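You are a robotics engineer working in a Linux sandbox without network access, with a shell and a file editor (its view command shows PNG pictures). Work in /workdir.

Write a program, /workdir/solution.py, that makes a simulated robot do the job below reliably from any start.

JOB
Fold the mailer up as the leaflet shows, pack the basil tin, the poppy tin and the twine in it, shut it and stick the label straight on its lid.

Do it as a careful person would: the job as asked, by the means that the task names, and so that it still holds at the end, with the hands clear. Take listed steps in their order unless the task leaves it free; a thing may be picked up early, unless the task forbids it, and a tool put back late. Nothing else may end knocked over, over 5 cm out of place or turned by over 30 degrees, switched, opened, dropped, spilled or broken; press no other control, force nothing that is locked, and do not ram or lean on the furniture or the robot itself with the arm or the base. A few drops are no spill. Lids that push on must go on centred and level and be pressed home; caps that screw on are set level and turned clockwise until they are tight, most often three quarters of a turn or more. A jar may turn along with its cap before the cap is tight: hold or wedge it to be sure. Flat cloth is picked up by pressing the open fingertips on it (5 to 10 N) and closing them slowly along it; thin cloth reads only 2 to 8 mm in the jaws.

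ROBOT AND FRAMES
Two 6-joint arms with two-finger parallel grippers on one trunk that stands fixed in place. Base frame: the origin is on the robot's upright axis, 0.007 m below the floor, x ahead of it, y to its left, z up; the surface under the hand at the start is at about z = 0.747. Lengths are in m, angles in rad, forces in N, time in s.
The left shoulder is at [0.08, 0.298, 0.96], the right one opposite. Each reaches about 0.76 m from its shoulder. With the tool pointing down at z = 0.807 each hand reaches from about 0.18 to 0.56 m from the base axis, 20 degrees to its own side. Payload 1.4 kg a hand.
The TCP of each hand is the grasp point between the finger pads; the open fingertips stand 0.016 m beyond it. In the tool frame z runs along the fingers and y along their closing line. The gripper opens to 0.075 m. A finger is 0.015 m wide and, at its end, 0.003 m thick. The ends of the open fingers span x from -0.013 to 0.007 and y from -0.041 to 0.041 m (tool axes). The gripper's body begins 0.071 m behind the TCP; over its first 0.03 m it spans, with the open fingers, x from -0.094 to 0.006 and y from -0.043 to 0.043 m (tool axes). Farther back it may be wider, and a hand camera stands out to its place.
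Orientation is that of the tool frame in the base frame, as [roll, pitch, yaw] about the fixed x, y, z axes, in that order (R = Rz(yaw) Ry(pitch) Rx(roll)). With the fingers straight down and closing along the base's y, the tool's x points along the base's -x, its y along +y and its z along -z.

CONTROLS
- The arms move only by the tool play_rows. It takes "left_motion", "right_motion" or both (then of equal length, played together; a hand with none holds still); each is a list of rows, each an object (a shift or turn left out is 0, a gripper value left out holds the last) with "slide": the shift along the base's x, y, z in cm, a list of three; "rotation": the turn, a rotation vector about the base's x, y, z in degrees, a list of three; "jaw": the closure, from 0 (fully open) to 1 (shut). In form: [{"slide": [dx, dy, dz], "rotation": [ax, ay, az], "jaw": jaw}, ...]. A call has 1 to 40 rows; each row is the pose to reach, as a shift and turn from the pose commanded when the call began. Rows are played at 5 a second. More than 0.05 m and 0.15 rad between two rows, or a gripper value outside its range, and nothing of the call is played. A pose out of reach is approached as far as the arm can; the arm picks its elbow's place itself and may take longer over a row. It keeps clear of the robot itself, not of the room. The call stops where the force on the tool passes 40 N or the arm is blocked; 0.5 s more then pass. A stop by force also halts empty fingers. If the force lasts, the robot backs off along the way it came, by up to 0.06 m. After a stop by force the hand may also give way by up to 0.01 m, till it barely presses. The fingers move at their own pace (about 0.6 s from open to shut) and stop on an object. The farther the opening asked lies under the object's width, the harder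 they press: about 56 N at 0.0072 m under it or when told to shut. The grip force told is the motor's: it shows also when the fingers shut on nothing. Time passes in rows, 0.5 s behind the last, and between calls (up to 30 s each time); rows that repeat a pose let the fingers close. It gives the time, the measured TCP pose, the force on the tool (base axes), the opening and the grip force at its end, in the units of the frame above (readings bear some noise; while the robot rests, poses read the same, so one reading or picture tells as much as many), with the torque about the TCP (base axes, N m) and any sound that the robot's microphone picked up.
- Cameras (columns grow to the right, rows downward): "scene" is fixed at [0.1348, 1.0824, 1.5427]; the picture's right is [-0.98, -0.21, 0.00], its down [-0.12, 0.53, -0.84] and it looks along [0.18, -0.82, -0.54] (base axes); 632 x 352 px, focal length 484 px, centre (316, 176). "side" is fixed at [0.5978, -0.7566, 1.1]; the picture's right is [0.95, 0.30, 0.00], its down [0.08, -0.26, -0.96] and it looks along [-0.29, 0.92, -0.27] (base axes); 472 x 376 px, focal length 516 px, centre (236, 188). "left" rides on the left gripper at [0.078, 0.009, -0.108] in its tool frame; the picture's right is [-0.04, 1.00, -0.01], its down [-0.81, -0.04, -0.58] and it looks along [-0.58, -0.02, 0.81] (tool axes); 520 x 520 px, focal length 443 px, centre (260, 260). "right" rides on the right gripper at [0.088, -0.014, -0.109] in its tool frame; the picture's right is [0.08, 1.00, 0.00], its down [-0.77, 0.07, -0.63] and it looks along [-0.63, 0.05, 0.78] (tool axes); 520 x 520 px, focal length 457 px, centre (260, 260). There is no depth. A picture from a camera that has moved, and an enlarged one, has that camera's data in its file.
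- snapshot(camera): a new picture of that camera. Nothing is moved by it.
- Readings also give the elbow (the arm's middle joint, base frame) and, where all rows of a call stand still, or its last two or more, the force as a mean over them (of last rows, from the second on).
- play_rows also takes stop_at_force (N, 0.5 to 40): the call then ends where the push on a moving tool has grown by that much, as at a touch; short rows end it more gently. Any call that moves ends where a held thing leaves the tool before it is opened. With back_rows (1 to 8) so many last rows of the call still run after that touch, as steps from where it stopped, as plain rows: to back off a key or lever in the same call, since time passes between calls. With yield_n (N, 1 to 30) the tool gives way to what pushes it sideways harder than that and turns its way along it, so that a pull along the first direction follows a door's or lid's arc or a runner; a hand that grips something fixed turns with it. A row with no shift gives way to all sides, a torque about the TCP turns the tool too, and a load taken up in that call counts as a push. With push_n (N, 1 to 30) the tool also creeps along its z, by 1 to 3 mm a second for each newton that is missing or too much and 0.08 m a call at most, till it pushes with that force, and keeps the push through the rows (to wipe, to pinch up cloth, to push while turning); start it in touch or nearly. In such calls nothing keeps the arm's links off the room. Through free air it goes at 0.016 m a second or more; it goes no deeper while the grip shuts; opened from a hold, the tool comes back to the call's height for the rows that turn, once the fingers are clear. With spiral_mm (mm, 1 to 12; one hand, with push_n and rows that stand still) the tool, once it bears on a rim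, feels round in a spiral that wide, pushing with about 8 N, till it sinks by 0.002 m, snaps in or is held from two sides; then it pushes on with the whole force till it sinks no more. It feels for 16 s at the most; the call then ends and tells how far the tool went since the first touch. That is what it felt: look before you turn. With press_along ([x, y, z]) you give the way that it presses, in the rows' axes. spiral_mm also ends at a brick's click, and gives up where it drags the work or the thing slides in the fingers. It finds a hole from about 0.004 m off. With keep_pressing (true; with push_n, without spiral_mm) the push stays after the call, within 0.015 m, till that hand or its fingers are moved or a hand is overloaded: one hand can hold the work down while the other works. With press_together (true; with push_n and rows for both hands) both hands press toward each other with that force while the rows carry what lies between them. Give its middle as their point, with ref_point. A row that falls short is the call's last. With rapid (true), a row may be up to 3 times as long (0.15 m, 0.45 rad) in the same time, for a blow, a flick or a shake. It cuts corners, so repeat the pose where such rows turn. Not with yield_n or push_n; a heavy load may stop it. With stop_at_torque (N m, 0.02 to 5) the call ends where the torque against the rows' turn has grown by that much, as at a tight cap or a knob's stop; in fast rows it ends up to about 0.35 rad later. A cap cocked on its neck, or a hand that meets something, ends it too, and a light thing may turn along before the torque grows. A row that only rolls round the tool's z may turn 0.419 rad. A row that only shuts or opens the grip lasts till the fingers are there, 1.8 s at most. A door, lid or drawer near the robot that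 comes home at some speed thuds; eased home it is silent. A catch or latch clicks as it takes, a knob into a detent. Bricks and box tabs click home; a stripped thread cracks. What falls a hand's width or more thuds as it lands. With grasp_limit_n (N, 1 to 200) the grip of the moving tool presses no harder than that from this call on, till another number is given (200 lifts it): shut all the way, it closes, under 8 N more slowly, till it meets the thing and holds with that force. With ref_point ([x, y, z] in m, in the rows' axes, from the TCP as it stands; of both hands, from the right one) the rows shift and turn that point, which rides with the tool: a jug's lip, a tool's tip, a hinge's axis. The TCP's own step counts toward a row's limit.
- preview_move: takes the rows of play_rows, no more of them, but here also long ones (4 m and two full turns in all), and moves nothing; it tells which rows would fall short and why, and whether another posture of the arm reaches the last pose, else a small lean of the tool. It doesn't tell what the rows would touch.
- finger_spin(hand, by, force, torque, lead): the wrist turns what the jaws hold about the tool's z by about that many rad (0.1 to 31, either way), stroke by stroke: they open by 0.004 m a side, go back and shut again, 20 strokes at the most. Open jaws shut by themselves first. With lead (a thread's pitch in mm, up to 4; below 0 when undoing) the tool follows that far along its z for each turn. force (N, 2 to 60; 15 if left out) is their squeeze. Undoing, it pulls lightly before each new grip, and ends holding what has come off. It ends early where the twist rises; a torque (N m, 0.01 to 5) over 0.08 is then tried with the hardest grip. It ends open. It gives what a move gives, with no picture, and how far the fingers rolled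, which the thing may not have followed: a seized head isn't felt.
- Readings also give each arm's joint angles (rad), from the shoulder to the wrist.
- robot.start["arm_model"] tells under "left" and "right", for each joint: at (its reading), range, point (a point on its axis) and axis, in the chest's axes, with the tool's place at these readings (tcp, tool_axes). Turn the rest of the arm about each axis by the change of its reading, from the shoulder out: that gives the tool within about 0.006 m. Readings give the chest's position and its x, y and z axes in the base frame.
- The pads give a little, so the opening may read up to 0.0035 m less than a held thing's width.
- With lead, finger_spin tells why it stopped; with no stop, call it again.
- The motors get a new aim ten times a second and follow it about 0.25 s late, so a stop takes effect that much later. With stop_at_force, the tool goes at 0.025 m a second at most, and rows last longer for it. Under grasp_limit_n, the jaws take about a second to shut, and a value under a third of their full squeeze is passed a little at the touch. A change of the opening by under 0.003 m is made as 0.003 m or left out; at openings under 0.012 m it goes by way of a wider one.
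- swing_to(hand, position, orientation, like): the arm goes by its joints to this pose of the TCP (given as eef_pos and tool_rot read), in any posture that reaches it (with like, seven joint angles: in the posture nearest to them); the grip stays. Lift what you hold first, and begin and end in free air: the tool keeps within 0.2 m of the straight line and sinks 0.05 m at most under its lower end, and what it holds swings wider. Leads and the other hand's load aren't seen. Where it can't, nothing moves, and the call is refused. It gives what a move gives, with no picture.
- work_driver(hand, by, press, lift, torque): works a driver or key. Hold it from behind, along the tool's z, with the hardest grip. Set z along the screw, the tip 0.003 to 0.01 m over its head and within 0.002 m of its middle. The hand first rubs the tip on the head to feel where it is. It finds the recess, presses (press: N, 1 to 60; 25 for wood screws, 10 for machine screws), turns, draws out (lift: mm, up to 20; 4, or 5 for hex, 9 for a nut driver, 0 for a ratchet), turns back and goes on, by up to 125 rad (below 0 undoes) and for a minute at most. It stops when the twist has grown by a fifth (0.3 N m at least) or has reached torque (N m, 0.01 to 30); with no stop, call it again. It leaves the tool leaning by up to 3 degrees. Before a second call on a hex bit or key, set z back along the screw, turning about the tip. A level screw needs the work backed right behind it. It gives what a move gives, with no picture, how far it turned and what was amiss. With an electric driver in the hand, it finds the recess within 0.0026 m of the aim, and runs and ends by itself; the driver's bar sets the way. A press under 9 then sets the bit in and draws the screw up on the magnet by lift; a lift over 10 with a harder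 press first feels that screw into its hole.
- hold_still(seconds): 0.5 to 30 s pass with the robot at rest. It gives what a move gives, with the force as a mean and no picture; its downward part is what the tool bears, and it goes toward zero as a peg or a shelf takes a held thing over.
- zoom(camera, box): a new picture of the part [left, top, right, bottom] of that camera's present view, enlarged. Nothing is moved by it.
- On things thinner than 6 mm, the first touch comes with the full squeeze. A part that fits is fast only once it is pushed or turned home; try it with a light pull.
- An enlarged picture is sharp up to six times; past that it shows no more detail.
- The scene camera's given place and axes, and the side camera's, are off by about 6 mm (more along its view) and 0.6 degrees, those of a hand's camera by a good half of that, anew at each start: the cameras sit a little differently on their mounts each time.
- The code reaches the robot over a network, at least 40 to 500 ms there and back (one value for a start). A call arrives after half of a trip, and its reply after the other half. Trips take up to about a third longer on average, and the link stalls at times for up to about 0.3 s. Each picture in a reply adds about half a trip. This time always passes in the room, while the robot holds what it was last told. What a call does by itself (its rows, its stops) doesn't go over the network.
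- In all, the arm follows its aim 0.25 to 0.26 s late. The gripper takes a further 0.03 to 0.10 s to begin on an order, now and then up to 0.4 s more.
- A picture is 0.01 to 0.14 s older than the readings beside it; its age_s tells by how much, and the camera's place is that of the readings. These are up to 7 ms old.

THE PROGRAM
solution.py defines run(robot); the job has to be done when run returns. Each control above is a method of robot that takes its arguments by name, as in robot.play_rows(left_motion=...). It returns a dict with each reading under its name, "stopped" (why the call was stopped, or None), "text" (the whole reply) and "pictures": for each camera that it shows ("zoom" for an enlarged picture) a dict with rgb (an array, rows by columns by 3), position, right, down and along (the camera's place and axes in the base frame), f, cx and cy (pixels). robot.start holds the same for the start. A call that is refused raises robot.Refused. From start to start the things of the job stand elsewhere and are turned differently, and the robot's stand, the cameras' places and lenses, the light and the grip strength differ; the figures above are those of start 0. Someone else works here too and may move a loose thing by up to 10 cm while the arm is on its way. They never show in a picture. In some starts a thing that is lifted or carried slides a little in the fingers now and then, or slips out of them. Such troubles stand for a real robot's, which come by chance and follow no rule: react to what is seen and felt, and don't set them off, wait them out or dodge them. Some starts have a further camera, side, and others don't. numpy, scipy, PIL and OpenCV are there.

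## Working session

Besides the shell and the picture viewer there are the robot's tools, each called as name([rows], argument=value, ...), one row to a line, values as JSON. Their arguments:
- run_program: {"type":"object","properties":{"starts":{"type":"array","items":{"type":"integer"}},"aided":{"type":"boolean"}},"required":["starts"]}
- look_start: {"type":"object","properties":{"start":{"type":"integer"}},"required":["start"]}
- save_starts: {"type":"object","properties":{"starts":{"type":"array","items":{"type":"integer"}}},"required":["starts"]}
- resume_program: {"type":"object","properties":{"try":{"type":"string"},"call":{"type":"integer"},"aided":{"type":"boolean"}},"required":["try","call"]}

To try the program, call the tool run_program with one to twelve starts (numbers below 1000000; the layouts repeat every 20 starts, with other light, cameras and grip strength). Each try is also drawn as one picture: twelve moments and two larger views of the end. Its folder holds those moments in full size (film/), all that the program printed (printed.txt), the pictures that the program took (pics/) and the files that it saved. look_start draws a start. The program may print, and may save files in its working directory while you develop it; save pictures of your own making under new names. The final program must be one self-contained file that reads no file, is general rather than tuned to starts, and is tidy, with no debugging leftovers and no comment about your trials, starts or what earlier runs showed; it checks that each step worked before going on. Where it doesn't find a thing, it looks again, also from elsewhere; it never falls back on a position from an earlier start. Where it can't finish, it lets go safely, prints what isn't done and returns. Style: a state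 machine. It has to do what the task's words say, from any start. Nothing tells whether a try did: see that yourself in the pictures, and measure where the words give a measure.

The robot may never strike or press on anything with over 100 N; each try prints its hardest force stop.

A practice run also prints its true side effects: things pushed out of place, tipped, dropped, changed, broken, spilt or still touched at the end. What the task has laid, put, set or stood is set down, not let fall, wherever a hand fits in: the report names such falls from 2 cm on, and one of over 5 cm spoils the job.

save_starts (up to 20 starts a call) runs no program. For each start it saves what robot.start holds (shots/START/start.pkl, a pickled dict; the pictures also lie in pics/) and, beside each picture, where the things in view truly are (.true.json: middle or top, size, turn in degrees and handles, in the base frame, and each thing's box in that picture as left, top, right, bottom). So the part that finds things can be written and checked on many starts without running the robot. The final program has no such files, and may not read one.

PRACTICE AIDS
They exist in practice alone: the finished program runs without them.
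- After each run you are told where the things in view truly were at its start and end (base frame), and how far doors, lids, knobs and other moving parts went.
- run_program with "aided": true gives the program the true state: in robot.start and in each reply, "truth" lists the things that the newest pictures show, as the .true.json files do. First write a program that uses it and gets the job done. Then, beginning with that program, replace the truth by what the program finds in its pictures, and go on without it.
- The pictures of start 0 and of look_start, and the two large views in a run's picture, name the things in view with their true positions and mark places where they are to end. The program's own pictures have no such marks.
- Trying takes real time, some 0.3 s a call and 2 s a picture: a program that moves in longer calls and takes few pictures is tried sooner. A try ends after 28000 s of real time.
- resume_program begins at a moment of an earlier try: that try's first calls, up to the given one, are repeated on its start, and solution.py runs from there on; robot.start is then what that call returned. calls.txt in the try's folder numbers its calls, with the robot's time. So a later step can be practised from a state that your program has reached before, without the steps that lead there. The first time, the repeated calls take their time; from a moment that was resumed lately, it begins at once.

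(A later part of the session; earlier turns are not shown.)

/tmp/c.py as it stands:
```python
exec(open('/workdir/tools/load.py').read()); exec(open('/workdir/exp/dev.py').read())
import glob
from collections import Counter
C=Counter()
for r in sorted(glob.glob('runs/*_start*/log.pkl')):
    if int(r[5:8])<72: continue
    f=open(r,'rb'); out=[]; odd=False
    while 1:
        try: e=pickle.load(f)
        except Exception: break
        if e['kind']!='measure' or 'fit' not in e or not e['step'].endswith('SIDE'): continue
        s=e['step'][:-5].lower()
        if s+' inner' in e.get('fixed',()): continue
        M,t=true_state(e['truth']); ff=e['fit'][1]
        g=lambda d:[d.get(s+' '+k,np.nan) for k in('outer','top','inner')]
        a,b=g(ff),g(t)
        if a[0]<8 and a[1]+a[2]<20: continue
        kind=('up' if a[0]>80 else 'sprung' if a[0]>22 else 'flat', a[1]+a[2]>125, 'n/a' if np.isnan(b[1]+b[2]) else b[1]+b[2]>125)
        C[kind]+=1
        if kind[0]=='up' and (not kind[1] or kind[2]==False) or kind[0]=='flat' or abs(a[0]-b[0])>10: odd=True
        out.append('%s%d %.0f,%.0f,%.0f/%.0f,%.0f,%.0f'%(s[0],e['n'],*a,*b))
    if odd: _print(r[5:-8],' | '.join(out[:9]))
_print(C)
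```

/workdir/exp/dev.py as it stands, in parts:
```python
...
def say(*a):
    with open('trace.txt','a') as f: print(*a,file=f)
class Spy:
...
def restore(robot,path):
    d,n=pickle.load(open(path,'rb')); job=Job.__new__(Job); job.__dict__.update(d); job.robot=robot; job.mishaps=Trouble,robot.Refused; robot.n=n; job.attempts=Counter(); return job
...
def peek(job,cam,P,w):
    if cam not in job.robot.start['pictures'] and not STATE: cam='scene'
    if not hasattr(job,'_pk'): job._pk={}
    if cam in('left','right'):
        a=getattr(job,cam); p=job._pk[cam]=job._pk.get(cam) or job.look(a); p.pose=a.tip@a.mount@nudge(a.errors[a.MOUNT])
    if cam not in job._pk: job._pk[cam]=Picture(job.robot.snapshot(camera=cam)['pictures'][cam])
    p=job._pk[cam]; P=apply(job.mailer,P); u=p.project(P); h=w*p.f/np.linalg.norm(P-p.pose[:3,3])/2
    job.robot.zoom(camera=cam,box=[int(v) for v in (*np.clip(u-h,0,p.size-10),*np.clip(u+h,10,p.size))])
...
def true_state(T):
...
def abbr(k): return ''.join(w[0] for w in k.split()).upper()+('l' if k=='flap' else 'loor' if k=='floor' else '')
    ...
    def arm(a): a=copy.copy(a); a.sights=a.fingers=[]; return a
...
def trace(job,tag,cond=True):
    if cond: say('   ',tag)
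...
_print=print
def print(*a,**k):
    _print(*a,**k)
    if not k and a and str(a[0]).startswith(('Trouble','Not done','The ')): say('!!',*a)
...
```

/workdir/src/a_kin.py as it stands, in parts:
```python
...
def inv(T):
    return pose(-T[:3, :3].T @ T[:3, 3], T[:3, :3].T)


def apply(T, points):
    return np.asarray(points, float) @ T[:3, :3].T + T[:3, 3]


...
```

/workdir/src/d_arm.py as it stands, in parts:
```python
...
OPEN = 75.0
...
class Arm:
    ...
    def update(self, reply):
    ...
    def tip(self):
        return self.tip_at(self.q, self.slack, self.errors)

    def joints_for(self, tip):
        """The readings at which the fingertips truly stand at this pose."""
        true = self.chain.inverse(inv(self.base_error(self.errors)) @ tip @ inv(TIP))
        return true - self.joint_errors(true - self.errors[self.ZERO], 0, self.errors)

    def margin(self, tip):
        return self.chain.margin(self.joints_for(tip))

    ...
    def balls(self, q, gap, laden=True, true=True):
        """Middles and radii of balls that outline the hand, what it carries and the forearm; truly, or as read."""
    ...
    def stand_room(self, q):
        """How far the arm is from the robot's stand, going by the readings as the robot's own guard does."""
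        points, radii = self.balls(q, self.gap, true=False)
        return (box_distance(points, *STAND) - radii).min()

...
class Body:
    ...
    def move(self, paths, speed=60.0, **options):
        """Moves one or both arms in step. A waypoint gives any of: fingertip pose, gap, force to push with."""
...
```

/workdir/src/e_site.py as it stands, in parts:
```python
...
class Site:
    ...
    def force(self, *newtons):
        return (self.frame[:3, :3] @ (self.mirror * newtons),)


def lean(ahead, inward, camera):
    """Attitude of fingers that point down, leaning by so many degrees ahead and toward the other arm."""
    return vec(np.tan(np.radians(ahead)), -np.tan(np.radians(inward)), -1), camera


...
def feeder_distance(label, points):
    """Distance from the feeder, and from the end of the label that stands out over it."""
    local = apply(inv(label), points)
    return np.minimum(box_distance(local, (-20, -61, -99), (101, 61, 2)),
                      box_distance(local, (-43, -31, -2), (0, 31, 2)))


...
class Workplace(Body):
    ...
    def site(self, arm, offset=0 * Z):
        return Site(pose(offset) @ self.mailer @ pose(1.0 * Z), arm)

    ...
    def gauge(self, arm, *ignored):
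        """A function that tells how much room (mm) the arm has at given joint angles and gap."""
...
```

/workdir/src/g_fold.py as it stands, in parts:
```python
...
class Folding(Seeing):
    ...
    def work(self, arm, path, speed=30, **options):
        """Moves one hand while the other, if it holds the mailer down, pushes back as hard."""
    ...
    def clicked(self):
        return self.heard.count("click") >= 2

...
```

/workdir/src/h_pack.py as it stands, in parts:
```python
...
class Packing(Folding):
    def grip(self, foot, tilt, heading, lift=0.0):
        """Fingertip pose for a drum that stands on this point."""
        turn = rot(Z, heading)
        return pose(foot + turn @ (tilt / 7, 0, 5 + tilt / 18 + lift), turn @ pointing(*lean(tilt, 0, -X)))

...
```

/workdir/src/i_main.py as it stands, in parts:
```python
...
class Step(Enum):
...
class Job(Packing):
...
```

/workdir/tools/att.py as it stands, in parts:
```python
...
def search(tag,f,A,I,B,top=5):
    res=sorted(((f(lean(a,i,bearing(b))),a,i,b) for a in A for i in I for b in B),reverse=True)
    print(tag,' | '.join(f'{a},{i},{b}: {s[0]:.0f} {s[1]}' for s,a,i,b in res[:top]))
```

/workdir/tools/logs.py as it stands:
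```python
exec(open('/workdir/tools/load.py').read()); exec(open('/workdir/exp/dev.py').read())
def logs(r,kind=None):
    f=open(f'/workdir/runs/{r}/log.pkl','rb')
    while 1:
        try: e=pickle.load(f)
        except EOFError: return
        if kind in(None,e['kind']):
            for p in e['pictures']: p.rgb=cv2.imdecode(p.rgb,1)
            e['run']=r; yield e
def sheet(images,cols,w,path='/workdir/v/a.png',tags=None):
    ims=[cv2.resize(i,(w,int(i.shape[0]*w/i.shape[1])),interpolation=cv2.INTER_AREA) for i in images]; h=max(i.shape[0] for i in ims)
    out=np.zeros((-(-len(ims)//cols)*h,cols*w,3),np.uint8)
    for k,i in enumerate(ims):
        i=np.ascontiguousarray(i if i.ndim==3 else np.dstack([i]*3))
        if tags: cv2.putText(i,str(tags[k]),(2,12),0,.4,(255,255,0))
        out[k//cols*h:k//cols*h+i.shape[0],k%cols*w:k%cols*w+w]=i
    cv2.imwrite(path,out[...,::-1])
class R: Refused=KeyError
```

```bash
cd /workdir; for s in 316 270; do echo == $s; sed -n '/^LEFT_SIDE #0/,$p' runs/109_start$s/trace.txt | grep -v "lid gap" | cut -c1-150 | head -75; done
```

```text
== 316
LEFT_SIDE #0 call 398 t 837
  fit [408] 0.95 moved -21 -6 1.3 B=83 | err 1.0 -0.7 0.1 
  fit [414] 0.98 moved 5 5 -0.9  | err 1.6 -1.5 0.1 
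    set down [-2.  8.  5.]
    left outer 40:1.2/-1 65:1.1/-1 92:0.8/0
    left top 60:2.6/-1
    left top 90:2.5/-1
    left inner 35:2.9/-2 70:2.4/0
  fit [432] 0.95 moved -5 -3 -1.3 LO=48 LT=25 LI=73 | err 1.5 0.4 0.0 LI=73/55 LT=25/41
  sprung [432] d [-2  0  0] -0.0  L=4 B=86 RBE=80 LW=14 LI=55 RFE=77 LT=41 F=81
  fit [439] 0.93 moved -1 -1 0.1 LO=17 | err 0.9 -1.0 0.3 LI=72/59
  fit [445] 0.92 moved 1 -2 -0.6 B=72 | err 1.5 -1.5 0.1 LI=72/59 LT=27/40
LEFT_SIDE #1 call 445 t 949
  fit [450] 0.94 moved -0 0 -0.0  | err 1.2 -1.2 0.1 LI=70/59 LT=29/40
  fit [458] 0.88 moved -14 -7 -0.1 B=85 | err 0.7 -0.5 0.0 LI=70/59
  fit [464] 0.91 moved 8 5 -0.2  | err 1.1 -1.8 0.2 LI=69/59
    left outer 80:2.6/-3 92:1.9/3
    left inner 35:2.9/-6 70:1.8/-3
  [473] ['stopped in row 4 (left hand): the held thing left the tool']
    drawn 8.4 49 [3. 1. 1.]
  fit [483] 0.86 moved -6 -4 -0.2 LO=48 LT=46 LI=77 | err 1.1 -0.6 0.0 LI=77/66
  fit [489] 0.90 moved -2 -2 -0.3 B=74 | err 2.1 -0.8 -0.1 LI=76/66
LEFT_SIDE #2 call 489 t 1038
  fit [494] 0.96 moved -0 -0 0.1 LT=31 | err 1.7 -1.0 -0.0 LI=76/66 LT=31/40 LFE=74/81
  fit [501] 0.90 moved -15 -6 0.1 B=84 | err 0.2 -0.1 0.0 LI=77/66 LT=32/40
  fit [507] 0.92 moved 8 4 -0.3  | err 1.2 -1.6 0.2 LI=77/66
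    left outer 80:1.8/-2 92:1.9/4
    left inner 35:2.9/-7 70:1.8/-3
    drawn 9.2 5 [3. 1. 1.]
  fit [523] 0.83 moved -17 -3 -0.5 LT=71 | err 1.2 0.1 -0.1 LI=78/67 LT=71/41
  fit [529] 0.90 moved -1 -0 -0.6 B=74 | err 2.3 -0.3 -0.2 LI=77/67 LT=68/41 LFE=74/81
LEFT_SIDE #3 call 529 t 1121
  fit [534] 0.94 moved -0 -1 0.3 LT=36 | err 2.2 -1.2 0.1 LFE=72/81
  fit [542] 0.89 moved -12 -4 0.5 B=84 | err 0.7 -1.1 0.0 
  fit [548] 0.91 moved 1 2 -0.7  | err 1.4 -1.8 0.3 
    left outer 80:1.8/-2 92:2.0/4
    left inner 35:2.9/-7 70:1.8/-5
    drawn 9.0 7 [3. 1. 1.]
  fit [564] 0.92 moved -2 -1 -0.1 LT=85 LI=22 | err 0.9 -0.7 0.1 LI=22/67 LT=85/41
  fit [570] 0.96 moved 1 -0 -0.5 B=73 | err 2.1 -0.8 -0.2 LI=22/67 LT=84/41 LFE=71/81
LEFT_SIDE #4 call 570 t 1206
  fit [575] 0.96 moved -0 0 0.1  | err 2.1 -0.7 -0.0 LI=21/67 LT=86/41 LFE=69/81
  fit [582] 0.90 moved -14 -5 0.0 B=86 | err 0.6 0.4 -0.1 LI=20/67 LT=86/40
  fit [588] 0.91 moved 7 1 -0.3  | err 1.6 -2.2 0.2 LI=21/67 LT=86/40
    left outer 80:1.9/-3 92:1.9/2
    left inner 35:2.9/-6 70:1.8/-4
    drawn 9.0 7 [3. 2. 1.]
  fit [604] 0.91 moved -6 -5 -0.3  | err 1.1 -0.9 0.2 LI=18/67 LT=89/41
  fit [610] 0.96 moved -1 -3 -0.5 B=74 | err 2.0 -0.5 -0.2 LI=18/67 LT=88/41 LFE=70/81
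LEFT_SIDE #5 call 610 t 1289
  fit [615] 0.95 moved -0 0 -0.1  | err 1.8 -0.1 -0.2 LI=18/67 LT=87/41 LFE=70/81
  fit [623] 0.90 moved -11 -6 -0.3 B=86 | err 1.2 -0.0 -0.1 LI=18/67 LT=88/40
  fit [629] 0.91 moved 7 5 0.0  | err 2.0 -2.0 0.2 LI=19/67 LT=87/40
    left outer 80:1.9/-2 92:2.1/3
    left inner 35:2.9/-8 70:1.8/-4
    drawn 9.0 8 [3. 1. 1.]
  fit [645] 0.91 moved -2 -2 0.2  | err 1.3 -0.9 0.1 LI=22/68 LT=85/41
  fit [651] 0.95 moved 1 -0 0.1 B=73 | err 2.6 -1.2 -0.0 LI=21/68 LT=85/40 LFE=70/81
LEFT_SIDE #6 call 651 t 1374
== 270
LEFT_SIDE #0 call 495 t 1066
  fit [504] 0.90 moved -6 -5 -0.1 B=86 | err 0.3 -1.1 0.2 
    set down [-1.  5.  9.]
    left outer 40:1.2/-2 65:0.7/-0 92:0.7/-1
    left top 60:2.6/1
    left top 90:2.5/1
    left inner 35:2.9/3 70:3.3/0
  fit [522] 0.86 moved -9 -3 -0.9 LO=48 LT=27 LI=73 | err 0.9 0.1 0.1 LI=73/54 LT=27/43
  sprung [522] d [-1  0  0] -0.1  L=5 B=85 RBE=82 LW=16 LI=54 RFE=78 LT=43 F=82
  fit [529] 0.87 moved 0 -1 0.1 LO=16 | err 1.0 -0.9 0.3 LI=73/57
  fit [535] 0.89 moved -3 -4 -1.1 B=72 | err 0.8 0.0 0.3 LI=72/57 LT=27/42 F=87/84
LEFT_SIDE #1 call 535 t 1162
  fit [540] 0.90 moved 1 -1 -0.1  | err 1.4 -0.8 0.2 LI=72/57 LFE=76/82 LT=28/42
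  fit [550] 0.83 moved -10 -3 -0.5 B=85 | err -0.5 -0.8 0.3 LI=72/57 F=87/84
    left outer 80:2.6/28 92:4.6/31
  [557] ['stopped in row 8 (left hand): the held thing left the tool']
    left inner 35:2.9/-30 70:1.8/-23
    again 10.6
    drawn 10.1 24 [2. 1. 0.]
  fit [570] 0.83 moved -31 -15 -1.9 F=80 B=76 LO=27 LT=20 LI=56 | err -0.1 0.4 0.2 LI=56/33 LT=20/42
  fit [572] 0.85 moved 0 -0 -0.1 LBE=69 | err 0.2 0.4 0.1 LI=54/33 LT=22/42
  fit [578] 0.90 moved -0 -1 -0.3  | err 0.8 -0.4 0.2 LI=53/33 LT=22/42 B=70/73
LEFT_SIDE #2 call 578 t 1255
  fit [583] 0.90 moved 0 -0 0.0  | err 0.9 -0.5 0.3 LI=50/33 LT=26/42
  fit [593] 0.90 moved -9 -3 0.0 B=85 | err 0.1 -1.5 0.2 LI=49/33
    left outer 80:2.6/9 92:4.3/14
  [601] ['stopped in row 4 (left hand): the held thing left the tool']
    left inner 35:2.9/-18 70:1.8/-29
    again 8.6
    drawn 8.4 1 [28. -9. 14.]
  fit [613] 0.89 moved -6 -16 -0.2  | err 0.3 -0.3 0.2 LI=43/32
  fit [619] 0.92 moved 4 -3 -1.0 B=72 | err 0.8 0.3 0.4 LI=43/32 LFE=72/78 LT=27/39
LEFT_SIDE #3 call 619 t 1347
  fit [624] 0.93 moved -0 -1 -0.2  | err 0.8 -1.0 0.3 LI=39/32 LT=31/39
  fit [634] 0.94 moved -9 -4 -0.0 B=86 | err -0.4 -0.9 0.2 LI=39/31
    left outer 80:2.6/5 92:3.6/11
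    left inner 35:2.9/-19 70:1.8/-9
    again 7.8
    drawn 7.8 0 [27. -8. 13.]
  fit [651] 0.85 moved -12 -16 -0.7  | err 0.6 0.4 0.1 LI=39/29
  fit [657] 0.91 moved 1 -1 -0.5 B=72 | err 1.1 -0.8 0.3 LI=38/29 LT=35/45
LEFT_SIDE #4 call 657 t 1435
  fit [662] 0.92 moved -0 0 -0.0  | err 0.8 -0.5 0.3 LI=35/29 LT=39/45
  fit [672] 0.92 moved -11 -2 -0.3 B=84 | err 0.1 -0.5 0.2 LI=35/29
    left outer 80:2.6/10 92:4.5/13
  [680] ['stopped in row 4 (left hand): the held thing left the tool']
    left inner 35:2.9/-18 70:1.8/-30
    again 7.8
    drawn 7.8 0 [27. -8. 13.]
  fit [692] 0.85 moved -10 -14 -1.0  | err 0.4 0.9 0.1 LI=34/27
  fit [698] 0.91 moved 1 -6 -0.5 B=72 | err 0.8 -0.1 0.4 
LEFT_SIDE #5 call 698 t 1526
  fit [703] 0.92 moved 1 -1 -0.2  | err 1.3 -0.9 0.2 
  fit [712] 0.90 moved -10 -3 -0.0 B=86 | err -0.1 -0.5 0.1 
    left outer 80:2.6/2 92:3.1/11
  [720] ['stopped in row 4 (left hand): the held thing left the tool']
    left inner 35:2.9/-17 70:1.8/-28
    again 7.8
    drawn 7.8 0 [27. -7. 13.]
  fit [732] 0.86 moved -11 -16 -0.6  | err 0.6 -0.3 0.1 
  fit [738] 0.91 moved 4 -1 -0.9 B=72 | err 1.5 -0.8 0.2 
LEFT_SIDE #6 call 738 t 1616
```

```bash
cd /workdir; for s in 296 277; do echo == $s; sed -n '/^RIGHT_SIDE #0/,$p' runs/109_start$s/trace.txt | grep -v "lid gap" | cut -c1-150 | head -42; done; sed -i 's/<72/<109/; s/if odd:/if 1:/; s/out\[:9\]/out[:22]/' /tmp/c.py; python3 /tmp/c.py | sed 's/nan/-/g'
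```

```text
== 296
RIGHT_SIDE #0 call 567 t 1078
  fit [577] 0.93 moved -4 -2 -0.3  | err 0.5 1.2 0.0 
    set down [-0. -8.  2.]
    right outer 40:1.2/2 65:1.5/-4 92:1.0/-3
    right top 60:2.6/-3
    right top 90:2.5/-4
    right inner 35:2.9/3 70:3.1/5
  [590] ['stopped in row 5 (right hand): the held thing left the tool']
  fit [598] 0.93 moved -0 5 -0.6 RO=48 RT=49 RI=67 | err 1.1 0.1 -0.9 
  sprung [598] d [-1  0  1] 0.9 tilt[2] L=1 LT=81 B=89 LBE=90 LI=98 LO=90 LFE=90
  fit [605] 0.90 moved -1 -1 0.1 RO=20 | err 1.7 -1.2 -0.5 
  fit [611] 0.92 moved 6 2 0.0  | err 1.8 1.3 0.1 RI=72/57 RFE=68/76 RT=44/56
RIGHT_SIDE #1 call 611 t 1168
  fit [616] 0.91 moved 0 0 -0.0  | err 2.1 1.3 0.1 RI=70/57 RFE=66/76 RT=45/56
  fit [624] 0.92 moved -0 -2 -0.5  | err 2.1 -1.1 -0.3 
  [627] ['stopped in row 5 (right hand): the force on the tool passed its limit at 40 N (the readings are from after the stop)']
!! Trouble in closing the right side: a move was stopped: stopped in row 5 (right hand): the force on the tool passed its limit at 40 N (the readings 
  fit [640] 0.91 moved -1 2 0.2  | err 1.3 1.3 0.0 RI=70/57 RFE=65/76 RT=46/56
RIGHT_SIDE #2 call 640 t 1228
  fit [645] 0.90 moved 0 0 0.0  | err 1.3 1.6 0.1 RI=69/57 RFE=66/76 RT=47/56
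  fit [653] 0.91 moved -2 -1 -0.4  | err 1.8 -1.1 -0.3 
  [656] ['stopped in row 5 (right hand): the force on the tool passed its limit at 40 N (the readings are from after the stop)']
!! Trouble in closing the right side: a move was stopped: stopped in row 5 (right hand): the force on the tool passed its limit at 40 N (the readings 
  fit [669] 0.92 moved -1 2 0.2  | err 1.3 1.4 0.1 RI=69/57 RFE=65/76 RT=47/56
RIGHT_SIDE #3 call 669 t 1289
  fit [674] 0.90 moved 0 -0 -0.0  | err 1.5 1.3 0.1 RI=67/57 RFE=66/76 RT=49/56
  fit [681] 0.91 moved -2 -2 -0.4  | err 1.5 -0.4 -0.3 
  [684] ['stopped in row 5 (right hand): the force on the tool passed its limit at 40 N (the readings are from after the stop)']
!! Trouble in closing the right side: a move was stopped: stopped in row 5 (right hand): the force on the tool passed its limit at 40 N (the readings 
  fit [697] 0.91 moved -0 3 0.3  | err 0.7 1.4 -0.1 RI=67/57 RFE=65/76 RT=49/56
RIGHT_SIDE #4 call 697 t 1350
  fit [702] 0.91 moved -0 -0 0.0  | err 0.5 1.4 -0.1 RI=66/57 RFE=66/76
  fit [710] 0.90 moved -2 -2 -0.4  | err 0.7 -0.4 -0.4 
  [713] ['stopped in row 5 (right hand): the force on the tool passed its limit at 40 N (the readings are from after the stop)']
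!! Trouble in closing the right side: a move was stopped: stopped in row 5 (right hand): the force on the tool passed its limit at 40 N (the readings 
  fit [726] 0.91 moved 0 2 0.2  | err 1.2 1.2 0.1 RI=66/57 RFE=65/76
RIGHT_SIDE #5 call 726 t 1411
  fit [731] 0.91 moved 0 0 0.0  | err 1.2 1.6 0.1 RI=64/57 RFE=66/76
  fit [739] 0.88 moved 0 -1 -0.2  | err 1.2 0.4 -0.3 
  [742] ['stopped in row 5 (right hand): the force on the tool passed its limit at 44 N (the readings are from after the stop)']
!! Trouble in closing the right side: a move was stopped: stopped in row 5 (right hand): the force on the tool passed its limit at 44 N (the readings 
  fit [755] 0.91 moved -0 1 0.1  | err 0.8 1.4 0.1 RI=64/57 RFE=65/77
== 277
RIGHT_SIDE #0 call 464 t 912
  fit [472] 0.91 moved -3 1 0.6  | err 0.3 -3.5 -0.1 
    set down [ 0. -5.  1.]
    right outer 40:1.2/1 65:1.5/-3 92:0.9/1
    right top 60:2.6/-1
    right top 90:2.5/-4
    right inner 35:2.9/-1 70:2.6/5
  [485] ['stopped in row 5 (right hand): the held thing left the tool']
  fit [493] 0.83 moved -2 4 0.1 RO=90 RT=100 | err -0.0 -2.7 -0.9 
  sprung [493] d [0 3 0] 0.9 tilt[2] L=0 LT=79 B=88 LBE=90 LI=100 LO=90 LFE=90
  fit [497] 0.82 moved -0 0 0.0  | err -0.3 -2.4 -0.8 
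    unsettled [506] [-10.  -1. -35.] [-10.  -1. -35.] q [ 0.7  0.3  2.2 -0.1  0.4  0.5] lag [-22. 110.  35. -78. -75.  17.] F [-12.  -3.  27.]
  fit [512] 0.84 moved 19 3 1.9 RO=25 RI=29 | err 0.1 -2.6 -0.4 
  sprung [512] d [0 3 0] 0.4  F=89
  fit [519] 0.91 moved -0 -0 0.0 RO=11 RT=84 | err 0.1 -2.8 -0.4 
  fit [525] 0.95 moved 6 -0 0.1  | err 1.9 -3.0 -0.4 RI=35/62 RFE=69/76 RT=84/56
RIGHT_SIDE #1 call 525 t 1023
  fit [530] 0.91 moved -0 -1 -0.0  | err 1.4 -3.5 -0.4 RI=41/62 RFE=67/76 RT=78/56
  fit [540] 0.92 moved 1 4 0.6  | err 0.6 -3.2 -0.2 
  [543] ['stopped in row 5 (right hand): the force on the tool passed its limit at 40 N (the readings are from after the stop)']
!! Trouble in closing the right side: a move was stopped: stopped in row 5 (right hand): the force on the tool passed its limit at 40 N (the readings 
  fit [556] 0.92 moved 1 0 -0.3  | err 1.5 -3.6 -0.3 RI=42/62 RFE=66/76 RT=77/56
RIGHT_SIDE #2 call 556 t 1088
  fit [561] 0.91 moved 0 0 0.0  | err 1.7 -3.4 -0.3 RI=46/62 RFE=67/76 RT=73/56
  fit [569] 0.89 moved 2 0 -0.1  | err 0.5 -3.5 -0.6 
    right outer 80:2.6/-6 92:1.6/1
    right inner 35:2.9/-2 70:2.5/-4
  [579] ['heard: click, click']
    drawn 9.6 8 [ 5. -3.  5.]
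  fit [586] 0.92 moved 0 4 0.1  | err 0.7 -4.2 -0.6 
  fit [592] 0.94 moved 4 -1 -0.4  | err 2.3 -3.5 -0.2 
BASIL #0 call 592 t 1158
109_start270 l522 48,27,73/-,43,54 | l529 16,27,73/-,-,57 | l535 17,27,72/17,42,57 | l540 16,28,72/17,42,57 | l550 16,28,72/-,-,57 | l570 27,20,56/-,42,33 | l572 27,22,54/-,42,33 | l578 26,22,53/26,42,33 | l583 26,26,50/26,42,33 | l593 22,25,49/-,-,33 | l613 25,26,43/-,-,32 | l619 24,27,43/24,39,32 | l624 23,31,39/24,39,32 | l634 23,32,39/-,-,31 | l651 24,35,39/-,-,29 | l657 23,35,38/24,45,29 | l662 23,39,35/24,45,29 | l672 22,39,35/-,-,29 | l692 23,40,34/-,-,27 | l698 23,39,33/24,44,27 | l703 22,42,31/24,44,27 | l712 22,42,31/-,-,27
109_start272 l430 91,90,70/-,70,- | l434 91,90,70/-,70,- | l451 48,45,73/-,54,62 | l458 15,41,76/-,-,62 | l464 15,41,76/15,53,62 | l469 15,42,75/15,53,62 | l477 15,42,74/-,-,62 | l483 15,42,74/-,-,62 | l502 90,81,99/-,70,- | l523 91,82,99/-,70,- | l546 91,80,99/-,70,- | l564 41,46,75/-,-,66 | l570 41,44,74/43,53,65 | l575 41,45,73/43,53,65 | l585 41,46,74/-,53,65 | r633 90,90,70/-,-,- | r637 90,90,70/-,-,- | r654 48,45,76/-,-,- | r661 14,40,79/-,-,- | r667 14,40,79/-,56,63 | r672 14,40,79/-,56,63 | r680 14,40,79/-,-,-
109_start274 l446 94,90,70/-,70,- | l450 94,90,70/-,70,- | l466 34,48,79/-,-,63 | l473 19,44,75/-,-,63 | l479 19,45,76/20,56,63 | l484 18,45,76/20,56,63 | l494 19,44,75/-,-,63 | r537 48,100,14/-,-,- | r544 11,87,18/-,-,- | r550 11,86,19/-,57,48 | r555 11,82,24/-,57,48 | r565 11,82,24/-,-,-
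109_start277 l418 47,95,4/-,48,52 | l425 11,95,6/-,-,54 | l431 11,95,7/17,48,54 | l436 11,94,9/17,48,54 | l446 11,93,8/-,-,54 | r493 90,100,9/-,-,- | r497 90,100,9/-,-,- | r512 25,98,29/-,-,- | r519 11,84,34/-,-,- | r525 10,84,35/-,56,62 | r530 10,78,41/-,56,62 | r540 10,78,41/-,-,- | r556 11,77,42/-,56,62 | r561 11,73,46/-,56,62 | r569 11,73,47/-,-,-
109_start296 l448 92,90,70/-,70,- | l452 92,91,70/-,70,- | l471 48,44,73/-,52,64 | l478 17,21,95/-,-,64 | l484 18,20,94/16,52,63 | l489 16,37,79/16,52,63 | l496 15,38,80/-,-,63 | l502 15,37,79/-,-,63 | l518 48,43,76/-,50,65 | l524 49,40,74/51,50,64 | l529 49,43,71/51,50,64 | l537 48,45,72/-,50,64 | l553 91,82,99/-,77,- | r598 48,49,67/-,-,- | r605 20,45,72/-,-,- | r611 19,44,72/-,56,57 | r616 19,45,70/-,56,57 | r624 19,46,70/-,-,- | r640 19,46,70/-,56,57 | r645 19,47,69/-,56,57 | r653 19,47,69/-,-,- | r669 19,47,69/-,56,57
109_start316 l432 48,25,73/-,41,55 | l439 17,27,72/-,-,59 | l445 16,27,72/17,40,59 | l450 16,29,70/17,40,59 | l458 16,30,70/-,-,59 | l464 16,30,69/-,-,59 | l483 48,46,77/-,41,66 | l489 49,45,76/50,40,66 | l494 48,31,76/50,40,66 | l501 48,32,77/-,40,66 | l507 47,32,77/-,-,66 | l523 48,71,78/-,41,67 | l529 49,68,77/50,41,67 | l534 48,36,72/50,41,67 | l542 48,37,72/-,40,67 | l548 47,38,72/-,40,67 | l564 48,85,22/-,41,67 | l570 48,84,22/50,41,67 | l575 48,86,21/50,41,67 | l582 48,86,20/-,40,67 | l588 47,86,21/-,40,67 | l604 48,89,18/-,41,67
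Counter({('sprung', np.False_, False): 42, ('flat', np.False_, False): 31, ('flat', np.False_, 'n/a'): 30, ('up', np.True_, 'n/a'): 12, ('sprung', np.False_, 'n/a'): 11, ('sprung', np.True_, 'n/a'): 2, ('up', np.False_, 'n/a'): 2, ('sprung', np.True_, False): 2})
```

```bash
cd /workdir; cat > /tmp/s.py <<'E'
import glob,re
from collections import Counter
C=Counter()
for r in sorted(glob.glob('runs/*_start*/trace.txt')):
    if int(r[5:8])<85: continue
    T=open(r).read(); out=[]
    for m in re.finditer(r'^(LEFT|RIGHT)_SIDE #(\d+).*?(?=^[A-Z_]+ #|\Z)',T,re.S|re.M):
        b=m[0]; kind='S' if 'set down' in b else 'C' if 'outer 80' in b else 'P'
        ev=''
        for l in b.split('\n'):
            if 'drawn' in l: w=l.split(); ev+=' %s/%s'%(w[1],w[2])
            if 'click' in l: ev+='!'*l.count('click')
            if 'held thing' in l: ev+=' ~'
            if 'again' in l: ev+=' a'
            if 'sprung' in l: ev+=' (made)'
            g=re.search(r'fit.* [LR]O=(\d+) .*\|',l)
            if g and int(g[1])<80: ev+=' open'+g[1]
        out.append(m[1][0]+kind+ev)
        if 'made' not in ev and '/' in ev: C[m[1][0]+kind,ev.count('!')>=2]+=1
    if len(out)>2: print(r[5:-10],' | '.join(out))
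print(sorted(C.items()))
E
python3 /tmp/s.py | cut -c1-330; cat > /tmp/g.py <<'E'
exec(open('/workdir/tools/logs.py').read())
for path in ('109_start296/state_611_RIGHT_SIDE.pkl','109_start277/state_525_RIGHT_SIDE.pkl'):
    j=restore(R(),'runs/'+path); j.mailer=j.stations['right side']; a=j.right; site=j.site(a)
    for att in (lean(30,48,X),lean(20,48,X),lean(30,40,X),lean(20,40,X)):
      for p in ((0,181,37),(0,168,4),(0,146,2),(0,138,24)):
        T,g=site(p,att,OPEN,Y); q=a.joints_for(T); m,r=a.balls(q,g)
        _print(p,'margin %.2f'%a.chain.margin(q),q,'room %.0f'%j.gauge(a,'card','arm')(q,g),'feeder %.0f'%(feeder_distance(j.feeder,m)-r).min(),'stand %.0f'%a.stand_room(q))
E
python3 /tmp/g.py; sed -n 1,47p src/e_site.py
```

```text
085_start206 LP ~ 8.4/51 open48 | LC 8.7/30!! | RP!! a 9.5/9
092_start212 LP 8.6/30!! | RP ~ 8.6/49 | RC!! 8.8/31
092_start213 LP ~ 8.4/46 8.7/32 open48 | LC 8.7/30 | LP open37 | LC!! 9.3/9 | RP!! 9.3/10
092_start220 LP 8.7/25 8.9/15!! | RP 8.9/1 | RP 7.8/1 | RC 8.2/1 | RP 8.2/1 | RC 8.2/1 | RC 8.2/0 | RC 9.7/0 | RC 8.0/1 | RC 7.8/1
092_start222 LP a 9.9/13 8.6/30 | LP open38 | LC 8.8/26!! | RP a 8.6/37!!
098_start214 LS 9.2/3 open51 | LC 8.8/4 | LP open58 open58 open58 | LC a 52.7/52 | LC a 50.7/52 open74 open67 open72 open73 open7 | LC ~ a 26.2/48 open48 | LC a 24.1/43 | LC a 26.2/46 | LC a 19.7/44 | LP
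098_start225 LS 9.0/23 | LC 8.6/32!! | RS!! 9.4/10
098_start226 LS ~ 8.4/47 open49 | LC 9.4/8!! | RS a 8.9/37!!
098_start230 LS 8.6/25 | LC!! 9.4/8 | RS!! 9.4/10
098_start232 LS ~ 8.6/51!! | RS 7.9/0 open57 | RC ~ ~ a 36.6/52 ~ open58 open67 | RC open52 ~ a 54.8/59 open72 open64 open45 | RC a 55.4/58 | RC ~ ~ a 51.5/58 open76 | RC 8.6/29 | RC 8.9/25 open56 | RC 8.6/32 | RC ~ ~ ~ 8.6/21 | RP
099_start237 LS a 8.6/44 ~ 8.6/36!! | RS a 8.6/44 ~ 8.6/32 open49 | RC!! 9.4/6
099_start241 LS 8.8/21!! | RP | RP | RP | RS!! 8.6/44
106_start251 LS a 9.0/33!! | RS a 12.8/33 open49 | RC ~ 8.6/47 | RC 8.6/31 8.6/34 open49 | RC 9.0/30!!
106_start268 LS a 8.6/32 9.0/14!! | RS 9.9/10 8.6/30 open48 | RC!! 9.3/9
109_start270 LS open48 (made) open16 | LC ~ a 10.1/24 open27 | LC ~ a 8.4/1 | LC a 7.8/0 | LC ~ a 7.8/0 | LC ~ a 7.8/0 | LP
109_start272 LS ~ (made) open48 (made) open15 | LC ~ 8.4/50 8.7/40 ~ ~ 8.4/60 4.5/2 open41 | LC!! 9.3/9 | RS ~ (made) open48 (made) open14 | RC!! 9.3/8
109_start274 LS ~ (made) open34 (made) open19 | LC!! 9.4/8 | RS open48 (made) open11 | RC!! 9.4/10
109_start277 LS open47 (made) open11 | LC 9.6/8!! | RS ~ (made) open25 (made) open11 | RP | RC!! 9.6/8
109_start296 LS ~ (made) open48 (made) open17 | LC 9.1/11 open48 | LC 9.1/8!! | RS ~ open48 (made) open20 | RP | RP | RP | RP | RP | RP
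109_start316 LS open48 (made) open17 | LC ~ 8.4/49 open48 | LC 9.2/5 | LC 9.0/7 | LC 9.0/7 | LC 9.0/8 | LP
[(('LC', False), 20), (('LC', True), 10), (('LP', False), 3), (('LP', True), 14), (('LS', False), 4), (('LS', True), 32), (('RC', False), 16), (('RC', True), 7), (('RP', False), 5), (('RP', True), 15), (('RS', False), 4), (('RS', True), 32)]
(0, 181, 37) margin 0.08 [ 0.7  0.4  2.7 -0.8 -0.2 -2. ] room 57 feeder 74 stand 65
(0, 168, 4) margin 0.10 [ 0.7  0.6  2.6 -1.  -0.2 -2. ] room 24 feeder 43 stand 46
(0, 146, 2) margin 0.13 [ 0.8  0.6  2.6 -0.9 -0.1 -1.9] room 22 feeder 43 stand 47
(0, 138, 24) margin 0.14 [ 0.8  0.5  2.5 -0.8 -0.1 -1.9] room 44 feeder 62 stand 66
(0, 181, 37) margin 0.00 [ 0.6  0.4  2.6 -0.6 -0.4 -2.1] room 57 feeder 64 stand 85
(0, 168, 4) margin 0.03 [ 0.6  0.6  2.6 -0.8 -0.3 -2. ] room 24 feeder 32 stand 67
(0, 146, 2) margin 0.07 [ 0.7  0.6  2.5 -0.8 -0.3 -2. ] room 22 feeder 31 stand 68
(0, 138, 24) margin 0.08 [ 0.7  0.5  2.5 -0.7 -0.3 -2. ] room 44 feeder 52 stand 86
(0, 181, 37) margin 0.06 [ 0.8  0.4  2.6 -0.6 -0.  -2. ] room 56 feeder 78 stand 67
(0, 168, 4) margin 0.09 [ 0.8  0.6  2.6 -0.8 -0.  -2. ] room 23 feeder 57 stand 53
(0, 146, 2) margin 0.12 [ 0.8  0.6  2.5 -0.7  0.  -1.9] room 21 feeder 58 stand 56
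(0, 138, 24) margin 0.13 [ 0.8  0.5  2.5 -0.6  0.  -1.9] room 43 feeder 77 stand 67
(0, 181, 37) margin -0.01 [ 0.7  0.3  2.6 -0.4 -0.2 -2.1] room 57 feeder 76 stand 85
(0, 168, 4) margin 0.02 [ 0.7  0.5  2.5 -0.6 -0.2 -2. ] room 24 feeder 45 stand 76
(0, 146, 2) margin 0.05 [ 0.8  0.6  2.4 -0.6 -0.2 -2. ] room 22 feeder 44 stand 79
(0, 138, 24) margin 0.06 [ 0.8  0.5  2.4 -0.5 -0.2 -2. ] room 44 feeder 65 stand 90
(0, 181, 37) margin -0.60 [ 0.1  0.3  2.8 -0.6 -0.7 -2.7] room 57 feeder 62 stand 98
(0, 168, 4) margin -0.54 [ 0.2  0.5  2.8 -0.8 -0.7 -2.6] room 24 feeder 36 stand 76
(0, 146, 2) margin -0.45 [ 0.3  0.5  2.7 -0.9 -0.6 -2.5] room 22 feeder 37 stand 71
(0, 138, 24) margin -0.42 [ 0.3  0.4  2.7 -0.8 -0.6 -2.5] room 44 feeder 54 stand 88
(0, 181, 37) margin -0.77 [ 0.1  0.3  2.6 -0.2 -0.8 -2.8] room 53 feeder 53 stand 120
(0, 168, 4) margin -0.70 [ 0.1  0.4  2.6 -0.5 -0.8 -2.8] room 24 feeder 25 stand 107
(0, 146, 2) margin -0.60 [ 0.2  0.5  2.6 -0.6 -0.7 -2.7] room 22 feeder 22 stand 102
(0, 138, 24) margin -0.56 [ 0.3  0.3  2.6 -0.5 -0.7 -2.6] room 43 feeder 43 stand 114
(0, 181, 37) margin -0.57 [ 0.2  0.2  2.8 -0.6 -0.5 -2.6] room 56 feeder 78 stand 96
(0, 168, 4) margin -0.52 [ 0.3  0.4  2.8 -0.8 -0.5 -2.6] room 23 feeder 52 stand 77
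(0, 146, 2) margin -0.44 [ 0.4  0.5  2.7 -0.9 -0.4 -2.5] room 21 feeder 52 stand 74
(0, 138, 24) margin -0.41 [ 0.4  0.3  2.7 -0.7 -0.4 -2.5] room 43 feeder 71 stand 89
(0, 181, 37) margin -0.71 [ 0.2  0.2  2.6 -0.2 -0.6 -2.8] room 57 feeder 67 stand 118
(0, 168, 4) margin -0.65 [ 0.2  0.4  2.6 -0.5 -0.6 -2.7] room 24 feeder 36 stand 105
(0, 146, 2) margin -0.56 [ 0.3  0.4  2.6 -0.5 -0.5 -2.6] room 22 feeder 38 stand 104
(0, 138, 24) margin -0.53 [ 0.3  0.3  2.6 -0.4 -0.5 -2.6] room 44 feeder 59 stand 114
# ------------------------------------------------------------ hand placing

class Site:
    """Hand poses about a frame, written for the left hand and mirrored for the right one."""

    def __init__(self, frame, arm):
        self.frame, self.mirror = frame, vec(1, arm.sign, 1)

    def __call__(self, point, attitude, gap=0.0, finger=None):
        """Waypoint with the fingertips' middle at the point, or the tip of the finger that lies toward `finger`."""
        R = pointing(*(self.mirror * way for way in attitude))
        aside = 0 if finger is None else np.sign(R[:, 1] @ (self.mirror * finger)) * gap / 2
        return self.frame @ pose(self.mirror * point - aside * R[:, 1], R), gap

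    def force(self, *newtons):
        return (self.frame[:3, :3] @ (self.mirror * newtons),)


def lean(ahead, inward, camera):
    """Attitude of fingers that point down, leaning by so many degrees ahead and toward the other arm."""
    return vec(np.tan(np.radians(ahead)), -np.tan(np.radians(inward)), -1), camera


def bulge(attitude, way, length):
    """How far the shut fingers stand out from their tips' middle in a direction, over so much of their length."""
    outline = [(x, y * (1.6 + 0.18 * back), -back) for back in (0, length) for x in (6.5, -7 - back) for y in (1, -1)]
    return (np.array(outline) @ pointing(*attitude).T @ way).max()


def bearing(degrees):
    """Camera side that is turned outward from the robot's side by so much."""
    return rot(Z, -degrees) @ -X


def feeder_distance(label, points):
    """Distance from the feeder, and from the end of the label that stands out over it."""
    local = apply(inv(label), points)
    return np.minimum(box_distance(local, (-20, -61, -99), (101, 61, 2)),
                      box_distance(local, (-43, -31, -2), (0, 31, 2)))


def zone_distance(zones, point):
    """Distance along the table from the nearest of the zones, each given by points that span it."""
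    return -max(cv2.pointPolygonTest(cv2.convexHull(zone[:, :2].astype(np.float32)), point[:2].tolist(), True)
                for zone in zones)
```

```bash
cd /workdir; sed -i 's/,X)/,-X)/g; s/((0,181,37),(0,168,4),(0,146,2),(0,138,24))/((0,146,2),(0,138,24))/; s/lean(20,40,-X))/lean(15,40,-X))/' /tmp/g.py; python3 /tmp/g.py; grep -h "FRONT #\|^    front " -A0 runs/109_start{316,296,270,274}/trace.txt | cut -c1-160; grep -h "fit.* F=" runs/109_start{316,296}/trace.txt | cut -c1-140
```

```text
(0, 146, 2) margin 0.67 [ 0.5  0.6  2.4 -0.7 -0.3  1.1] room 11 feeder 11 stand 60
(0, 138, 24) margin 0.69 [ 0.5  0.5  2.4 -0.6 -0.3  1.1] room 7 feeder 7 stand 62
(0, 146, 2) margin 0.77 [ 0.5  0.6  2.3 -0.5 -0.5  1. ] room 6 feeder 6 stand 70
(0, 138, 24) margin 0.79 [ 0.5  0.6  2.3 -0.4 -0.5  1. ] room 1 feeder 1 stand 74
(0, 146, 2) margin 0.72 [ 0.6  0.6  2.3 -0.5 -0.2  1. ] room 13 feeder 13 stand 59
(0, 138, 24) margin 0.75 [ 0.6  0.5  2.3 -0.4 -0.1  1. ] room 16 feeder 16 stand 61
(0, 146, 2) margin 0.89 [ 0.5  0.6  2.2 -0.2 -0.4  0.9] room -1 feeder -1 stand 76
(0, 138, 24) margin 0.92 [ 0.5  0.5  2.1 -0.1 -0.4  0.9] room -2 feeder -2 stand 81
(0, 146, 2) margin 0.65 [ 0.1  0.5  2.4 -0.5 -0.7  0.5] room 12 feeder 12 stand 84
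(0, 138, 24) margin 0.66 [ 0.2  0.4  2.4 -0.4 -0.7  0.5] room 15 feeder 15 stand 84
(0, 146, 2) margin 0.77 [ 0.1  0.6  2.2 -0.2 -0.8  0.4] room 3 feeder 3 stand 96
(0, 138, 24) margin 0.78 [ 0.1  0.5  2.2 -0.2 -0.8  0.4] room 10 feeder 10 stand 96
(0, 146, 2) margin 0.63 [ 0.2  0.4  2.4 -0.5 -0.5  0.5] room 19 feeder 19 stand 81
(0, 138, 24) margin 0.64 [ 0.2  0.4  2.4 -0.4 -0.5  0.5] room 22 feeder 22 stand 81
(0, 146, 2) margin 0.88 [ 0.2  0.5  2.2 -0.1 -0.6  0.3] room 9 feeder 9 stand 100
(0, 138, 24) margin 0.89 [ 0.2  0.5  2.2  0.  -0.6  0.4] room 16 feeder 16 stand 102
FRONT #0 call 226 t 461
--
    front 50:5.2/3 75:5.4/7 100:6.6/12 125:9.4/-1 140:11.6/3 151:12.9/5 158:15.4/6 160:17.5/5 161:17.5/4 70:0.0/0
--
FRONT #0 call 241 t 432
--
    front 50:5.2/-2 75:4.7/11 100:6.5/13 125:9.4/2 140:12.8/4 151:14.8/6 158:17.5/6 160:17.5/5 161:17.5/3 70:0.0/-1
--
FRONT #0 call 319 t 680
--
    front 50:5.2/-2 75:4.7/2 100:5.1/16 125:8.5/6 140:13.9/1 151:14.7/3 158:17.5/4 160:17.5/4 161:17.5/2 70:0.0/-0
--
FRONT #0 call 252 t 564
--
    front 50:5.2/-1 75:4.8/12 100:6.5/12 125:8.9/4 140:13.1/5 151:17.1/6 158:17.5/3 160:17.5/3 161:17.5/3 70:0.0/1
  fit [126] 1.00 moved 14 29 -1.7  | err 1.4 -0.7 -0.2 F=-3/0
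  fit [128] 1.00 moved 0 0 0.0  | err 1.5 -0.7 -0.2 F=-4/0
  fit [138] 1.00 moved 6 5 -0.0  | err 1.3 -0.9 -0.1 F=-4/0
  fit [266] 0.99 moved -2 3 -1.1 F=89 LFE=-33 RFE=-33 | err 1.8 -0.5 0.0 
  fit [348] 0.95 moved -0 0 0.2 F=82 RFE=74 RBE=79 | err 0.7 0.1 0.3 
  fit [138] 1.00 moved 13 28 -1.7  | err 1.5 0.0 0.0 F=-4/0
  fit [140] 1.00 moved 0 0 0.0  | err 1.5 0.0 0.0 F=-4/0
  fit [150] 1.00 moved 6 5 -0.0  | err 1.5 -0.2 0.0 F=-4/0
  fit [279] 0.96 moved -5 5 -2.6 F=90 LFE=-36 RFE=-35 | err 2.5 0.7 0.0 
  fit [496] 0.88 moved -16 -8 0.4 B=85 | err 0.5 1.1 0.3 LI=80/63 F=90/86
  fit [518] 0.91 moved -4 -3 0.4 LO=48 | err 0.8 -0.0 0.3 LI=76/65 LT=43/50 F=87/84
```

```bash
cd /workdir; cat > exp/p2.py <<'E'
FINE=-1
def gl(job,tag):
    peek(job,'scene',(0,95,35),200); peek(job,'side',(0,95,35),200); peek(job,'right',(0,95,25),170); job._pk.pop('right')
    M,f=true_state(job.robot.truth); a=job.left; tip=apply(inv(job.mailer if M is None else job.tie@M),a.tip[:3,3])
    say('   >',tag,'[%d]'%job.robot.n,'tip',tip.round(),'gap %.1f %.0f'%(a.gap,job.robot.grip['left']),[t['tilt'] for t in job.robot.truth if t['name']=='mailer'],' '.join('%s=%.1f'%(abbr(k),f[k]) for k in('left outer','left top','left inner','front','back','left front ear','left back ear') if k in f))
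def pinch_side(self, arm, gap):
    n=self.attempts[Step.LEFT_SIDE]; gap=(8.5,6,8.5,10)[n%4] if gap==8.5 else gap
    site, attitude = self.site(arm), lean(34, 0, -X)
    gl(self,'before')
    self.folds.update({arm.side + " outer": 90, arm.side + " top": 80, arm.side + " inner": 99})
    self.move({arm: [site((0, 100, 15), attitude, gap) + (-2 * Z,), gap, gap]}, 30, grasp_limit_n=200)
    gl(self,'pinched')
    if arm.gap > 12 or n==2:
        self.move({arm: [(arm.tip, 0 * Z), 26.0, 5 * Z, gap, gap, gap]})
        gl(self,'again')
    self.move({arm: [(arm.tip, -6 * Z), -12 * Z, gap, gap]}, 30)
    gl(self,'drawn')
    if arm.gap < 12 and not self.clicked():
        self.move({arm: [site.force(0, -3, -18), site.force(0, 3, -20), -20 * Z]}, 40)
        gl(self,'wiggled')
    self.work(arm, [(-5 * Z,), (30.0,), (0 * Z,), site((-20, 100, 85), attitude, 30)], 80)
Job.pinch_side=pinch_side
E
E=p2 ./mk "STOP='RIGHT_SIDE'; TRIES={'LEFT_SIDE':3}; STATE='/workdir/runs/109_start316/state_489_LEFT_SIDE.pkl'"; ls runs/109_start316/*.pkl | tail -8
```

```text
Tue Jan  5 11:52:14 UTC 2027
runs/109_start316/state_489_LEFT_SIDE.pkl
runs/109_start316/state_529_LEFT_SIDE.pkl
runs/109_start316/state_54_CLEAR.pkl
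runs/109_start316/state_570_LEFT_SIDE.pkl
runs/109_start316/state_610_LEFT_SIDE.pkl
runs/109_start316/state_651_LEFT_SIDE.pkl
runs/109_start316/state_74_CLEAR.pkl
runs/109_start316/state_93_CLEAR.pkl
```

resume_program(try="109_start316", call=489, aided=true)

```text
start 316: the program ran to its end; ended at 1321 s after 184 calls; force stops 0; side effects: none; picture: runs/110_start316/film.png
truly, at the start (base frame, m): mailer middle [0.346, 0.18, 0.742], turned -94.0 degrees; basil tin middle [0.514, 0.418, 0.749], turned -172.0 degrees; mailer inside top [0.35, 0.18, 0.743], turned -94.0 degrees; poppy tin middle [0.342, 0.429, 0.749], turned -162.0 degrees; twine middle [0.35, 0.486, 0.751], turned -178.0 degrees; label middle [0.477, -0.143, 0.816], turned -106.0 degrees; mailer right front ear middle [0.257, 0.063, 0.742], turned to -0.0 degrees (shut 90.0, open 0.0); mailer right wall top middle [0.334, 0.019, 0.742], turned to 0.0 degrees (shut 90.0, open 0.0); mailer right inner wall middle [0.332, -0.011, 0.742], turned to 0.0 degrees (shut 90.0, open 0.0); mailer right outer wall middle [0.336, 0.05, 0.742], turned to -0.0 degrees (shut 90.0, open 0.0); mailer right back ear middle [0.417, 0.051, 0.742], turned to 0.0 degrees (shut 90.0, open 0.0); mailer front wall middle [0.265, 0.186, 0.742], turned to -0.0 degrees (shut 90.0, open 0.0); mailer left front ear middle [0.275, 0.309, 0.742], turned to -0.0 degrees (shut 90.0, open 0.0); mailer left outer wall middle [0.355, 0.311, 0.742], turned to -0.0 degrees (shut 90.0, open 0.0); mailer left wall top middle [0.358, 0.342, 0.742], turned to 0.0 degrees (shut 90.0, open 0.0); mailer left inner wall middle [0.36, 0.372, 0.742], turned to 0.0 degrees (shut 90.0, open 0.0)
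truly, at the end (base frame, m): mailer middle [0.384, 0.097, 0.742], turned -100.0 degrees; basil tin middle [0.349, 0.518, 0.749], turned -172.0 degrees; mailer inside top [0.388, 0.096, 0.743], turned -100.0 degrees; poppy tin middle [0.558, 0.487, 0.749], turned 123.0 degrees; twine middle [0.456, 0.517, 0.751], turned -179.0 degrees; label middle [0.477, -0.143, 0.816], turned -106.0 degrees; mailer left inner wall middle [0.404, 0.208, 0.801], turned to 68.0 degrees (shut 90.0, open 0.0); mailer left wall top middle [0.408, 0.233, 0.788], turned to 40.5 degrees (shut 90.0, open 0.0); mailer left lid wing middle [0.482, 0.192, 0.847], turned to 13.5 degrees (shut 90.0, open 0.0); mailer right lid wing middle [0.446, -0.029, 0.846], turned to 0.1 degrees (shut 90.0, open 0.0); mailer left front ear middle [0.369, 0.205, 0.771], turned to 81.1 degrees (shut 90.0, open 0.0); mailer right front ear middle [0.331, -0.001, 0.771], turned to 76.7 degrees (shut 90.0, open 0.0); mailer left outer wall middle [0.405, 0.216, 0.763], turned to 50.5 degrees (shut 90.0, open 0.0); mailer left back ear middle [0.44, 0.19, 0.774], turned to 83.8 degrees (shut 90.0, open 0.0); mailer right back ear middle [0.404, -0.013, 0.774], turned to 80.2 degrees (shut 90.0, open 0.0); mailer right wall top middle [0.355, -0.063, 0.743], turned to -0.0 degrees (shut 90.0, open 0.0)
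truly, parts that move: mailer right front ear turns from 90 (shut) to 0 (open) degrees: -0 at the start, -51.5 to 143.8 on the way, 76.7 at the end; mailer right wall top turns from 90 (shut) to 0 (open) degrees: 0 at the start, -0.3 to 3.2 on the way, -0 at the end; mailer right inner wall turns from 90 (shut) to 0 (open) degrees: 0 at the start, -0.1 to 3.7 on the way, 0 at the end; mailer right outer wall turns from 90 (shut) to 0 (open) degrees: -0 at the start, -0.1 to 4.8 on the way, 0.7 at the end; mailer right back ear turns from 90 (shut) to 0 (open) degrees: 0 at the start, -3.9 to 151.3 on the way, 80.2 at the end; mailer front wall turns from 90 (shut) to 0 (open) degrees: -0 at the start, -0 to 153.6 on the way, 82.9 at the end; mailer left front ear turns from 90 (shut) to 0 (open) degrees: -0 at the start, -51.5 to 152.2 on the way, 81.1 at the end; mailer left outer wall turns from 90 (shut) to 0 (open) degrees: -0 at the start, -0.3 to 93.6 on the way, 50.5 at the end
LEFT_SIDE4
```

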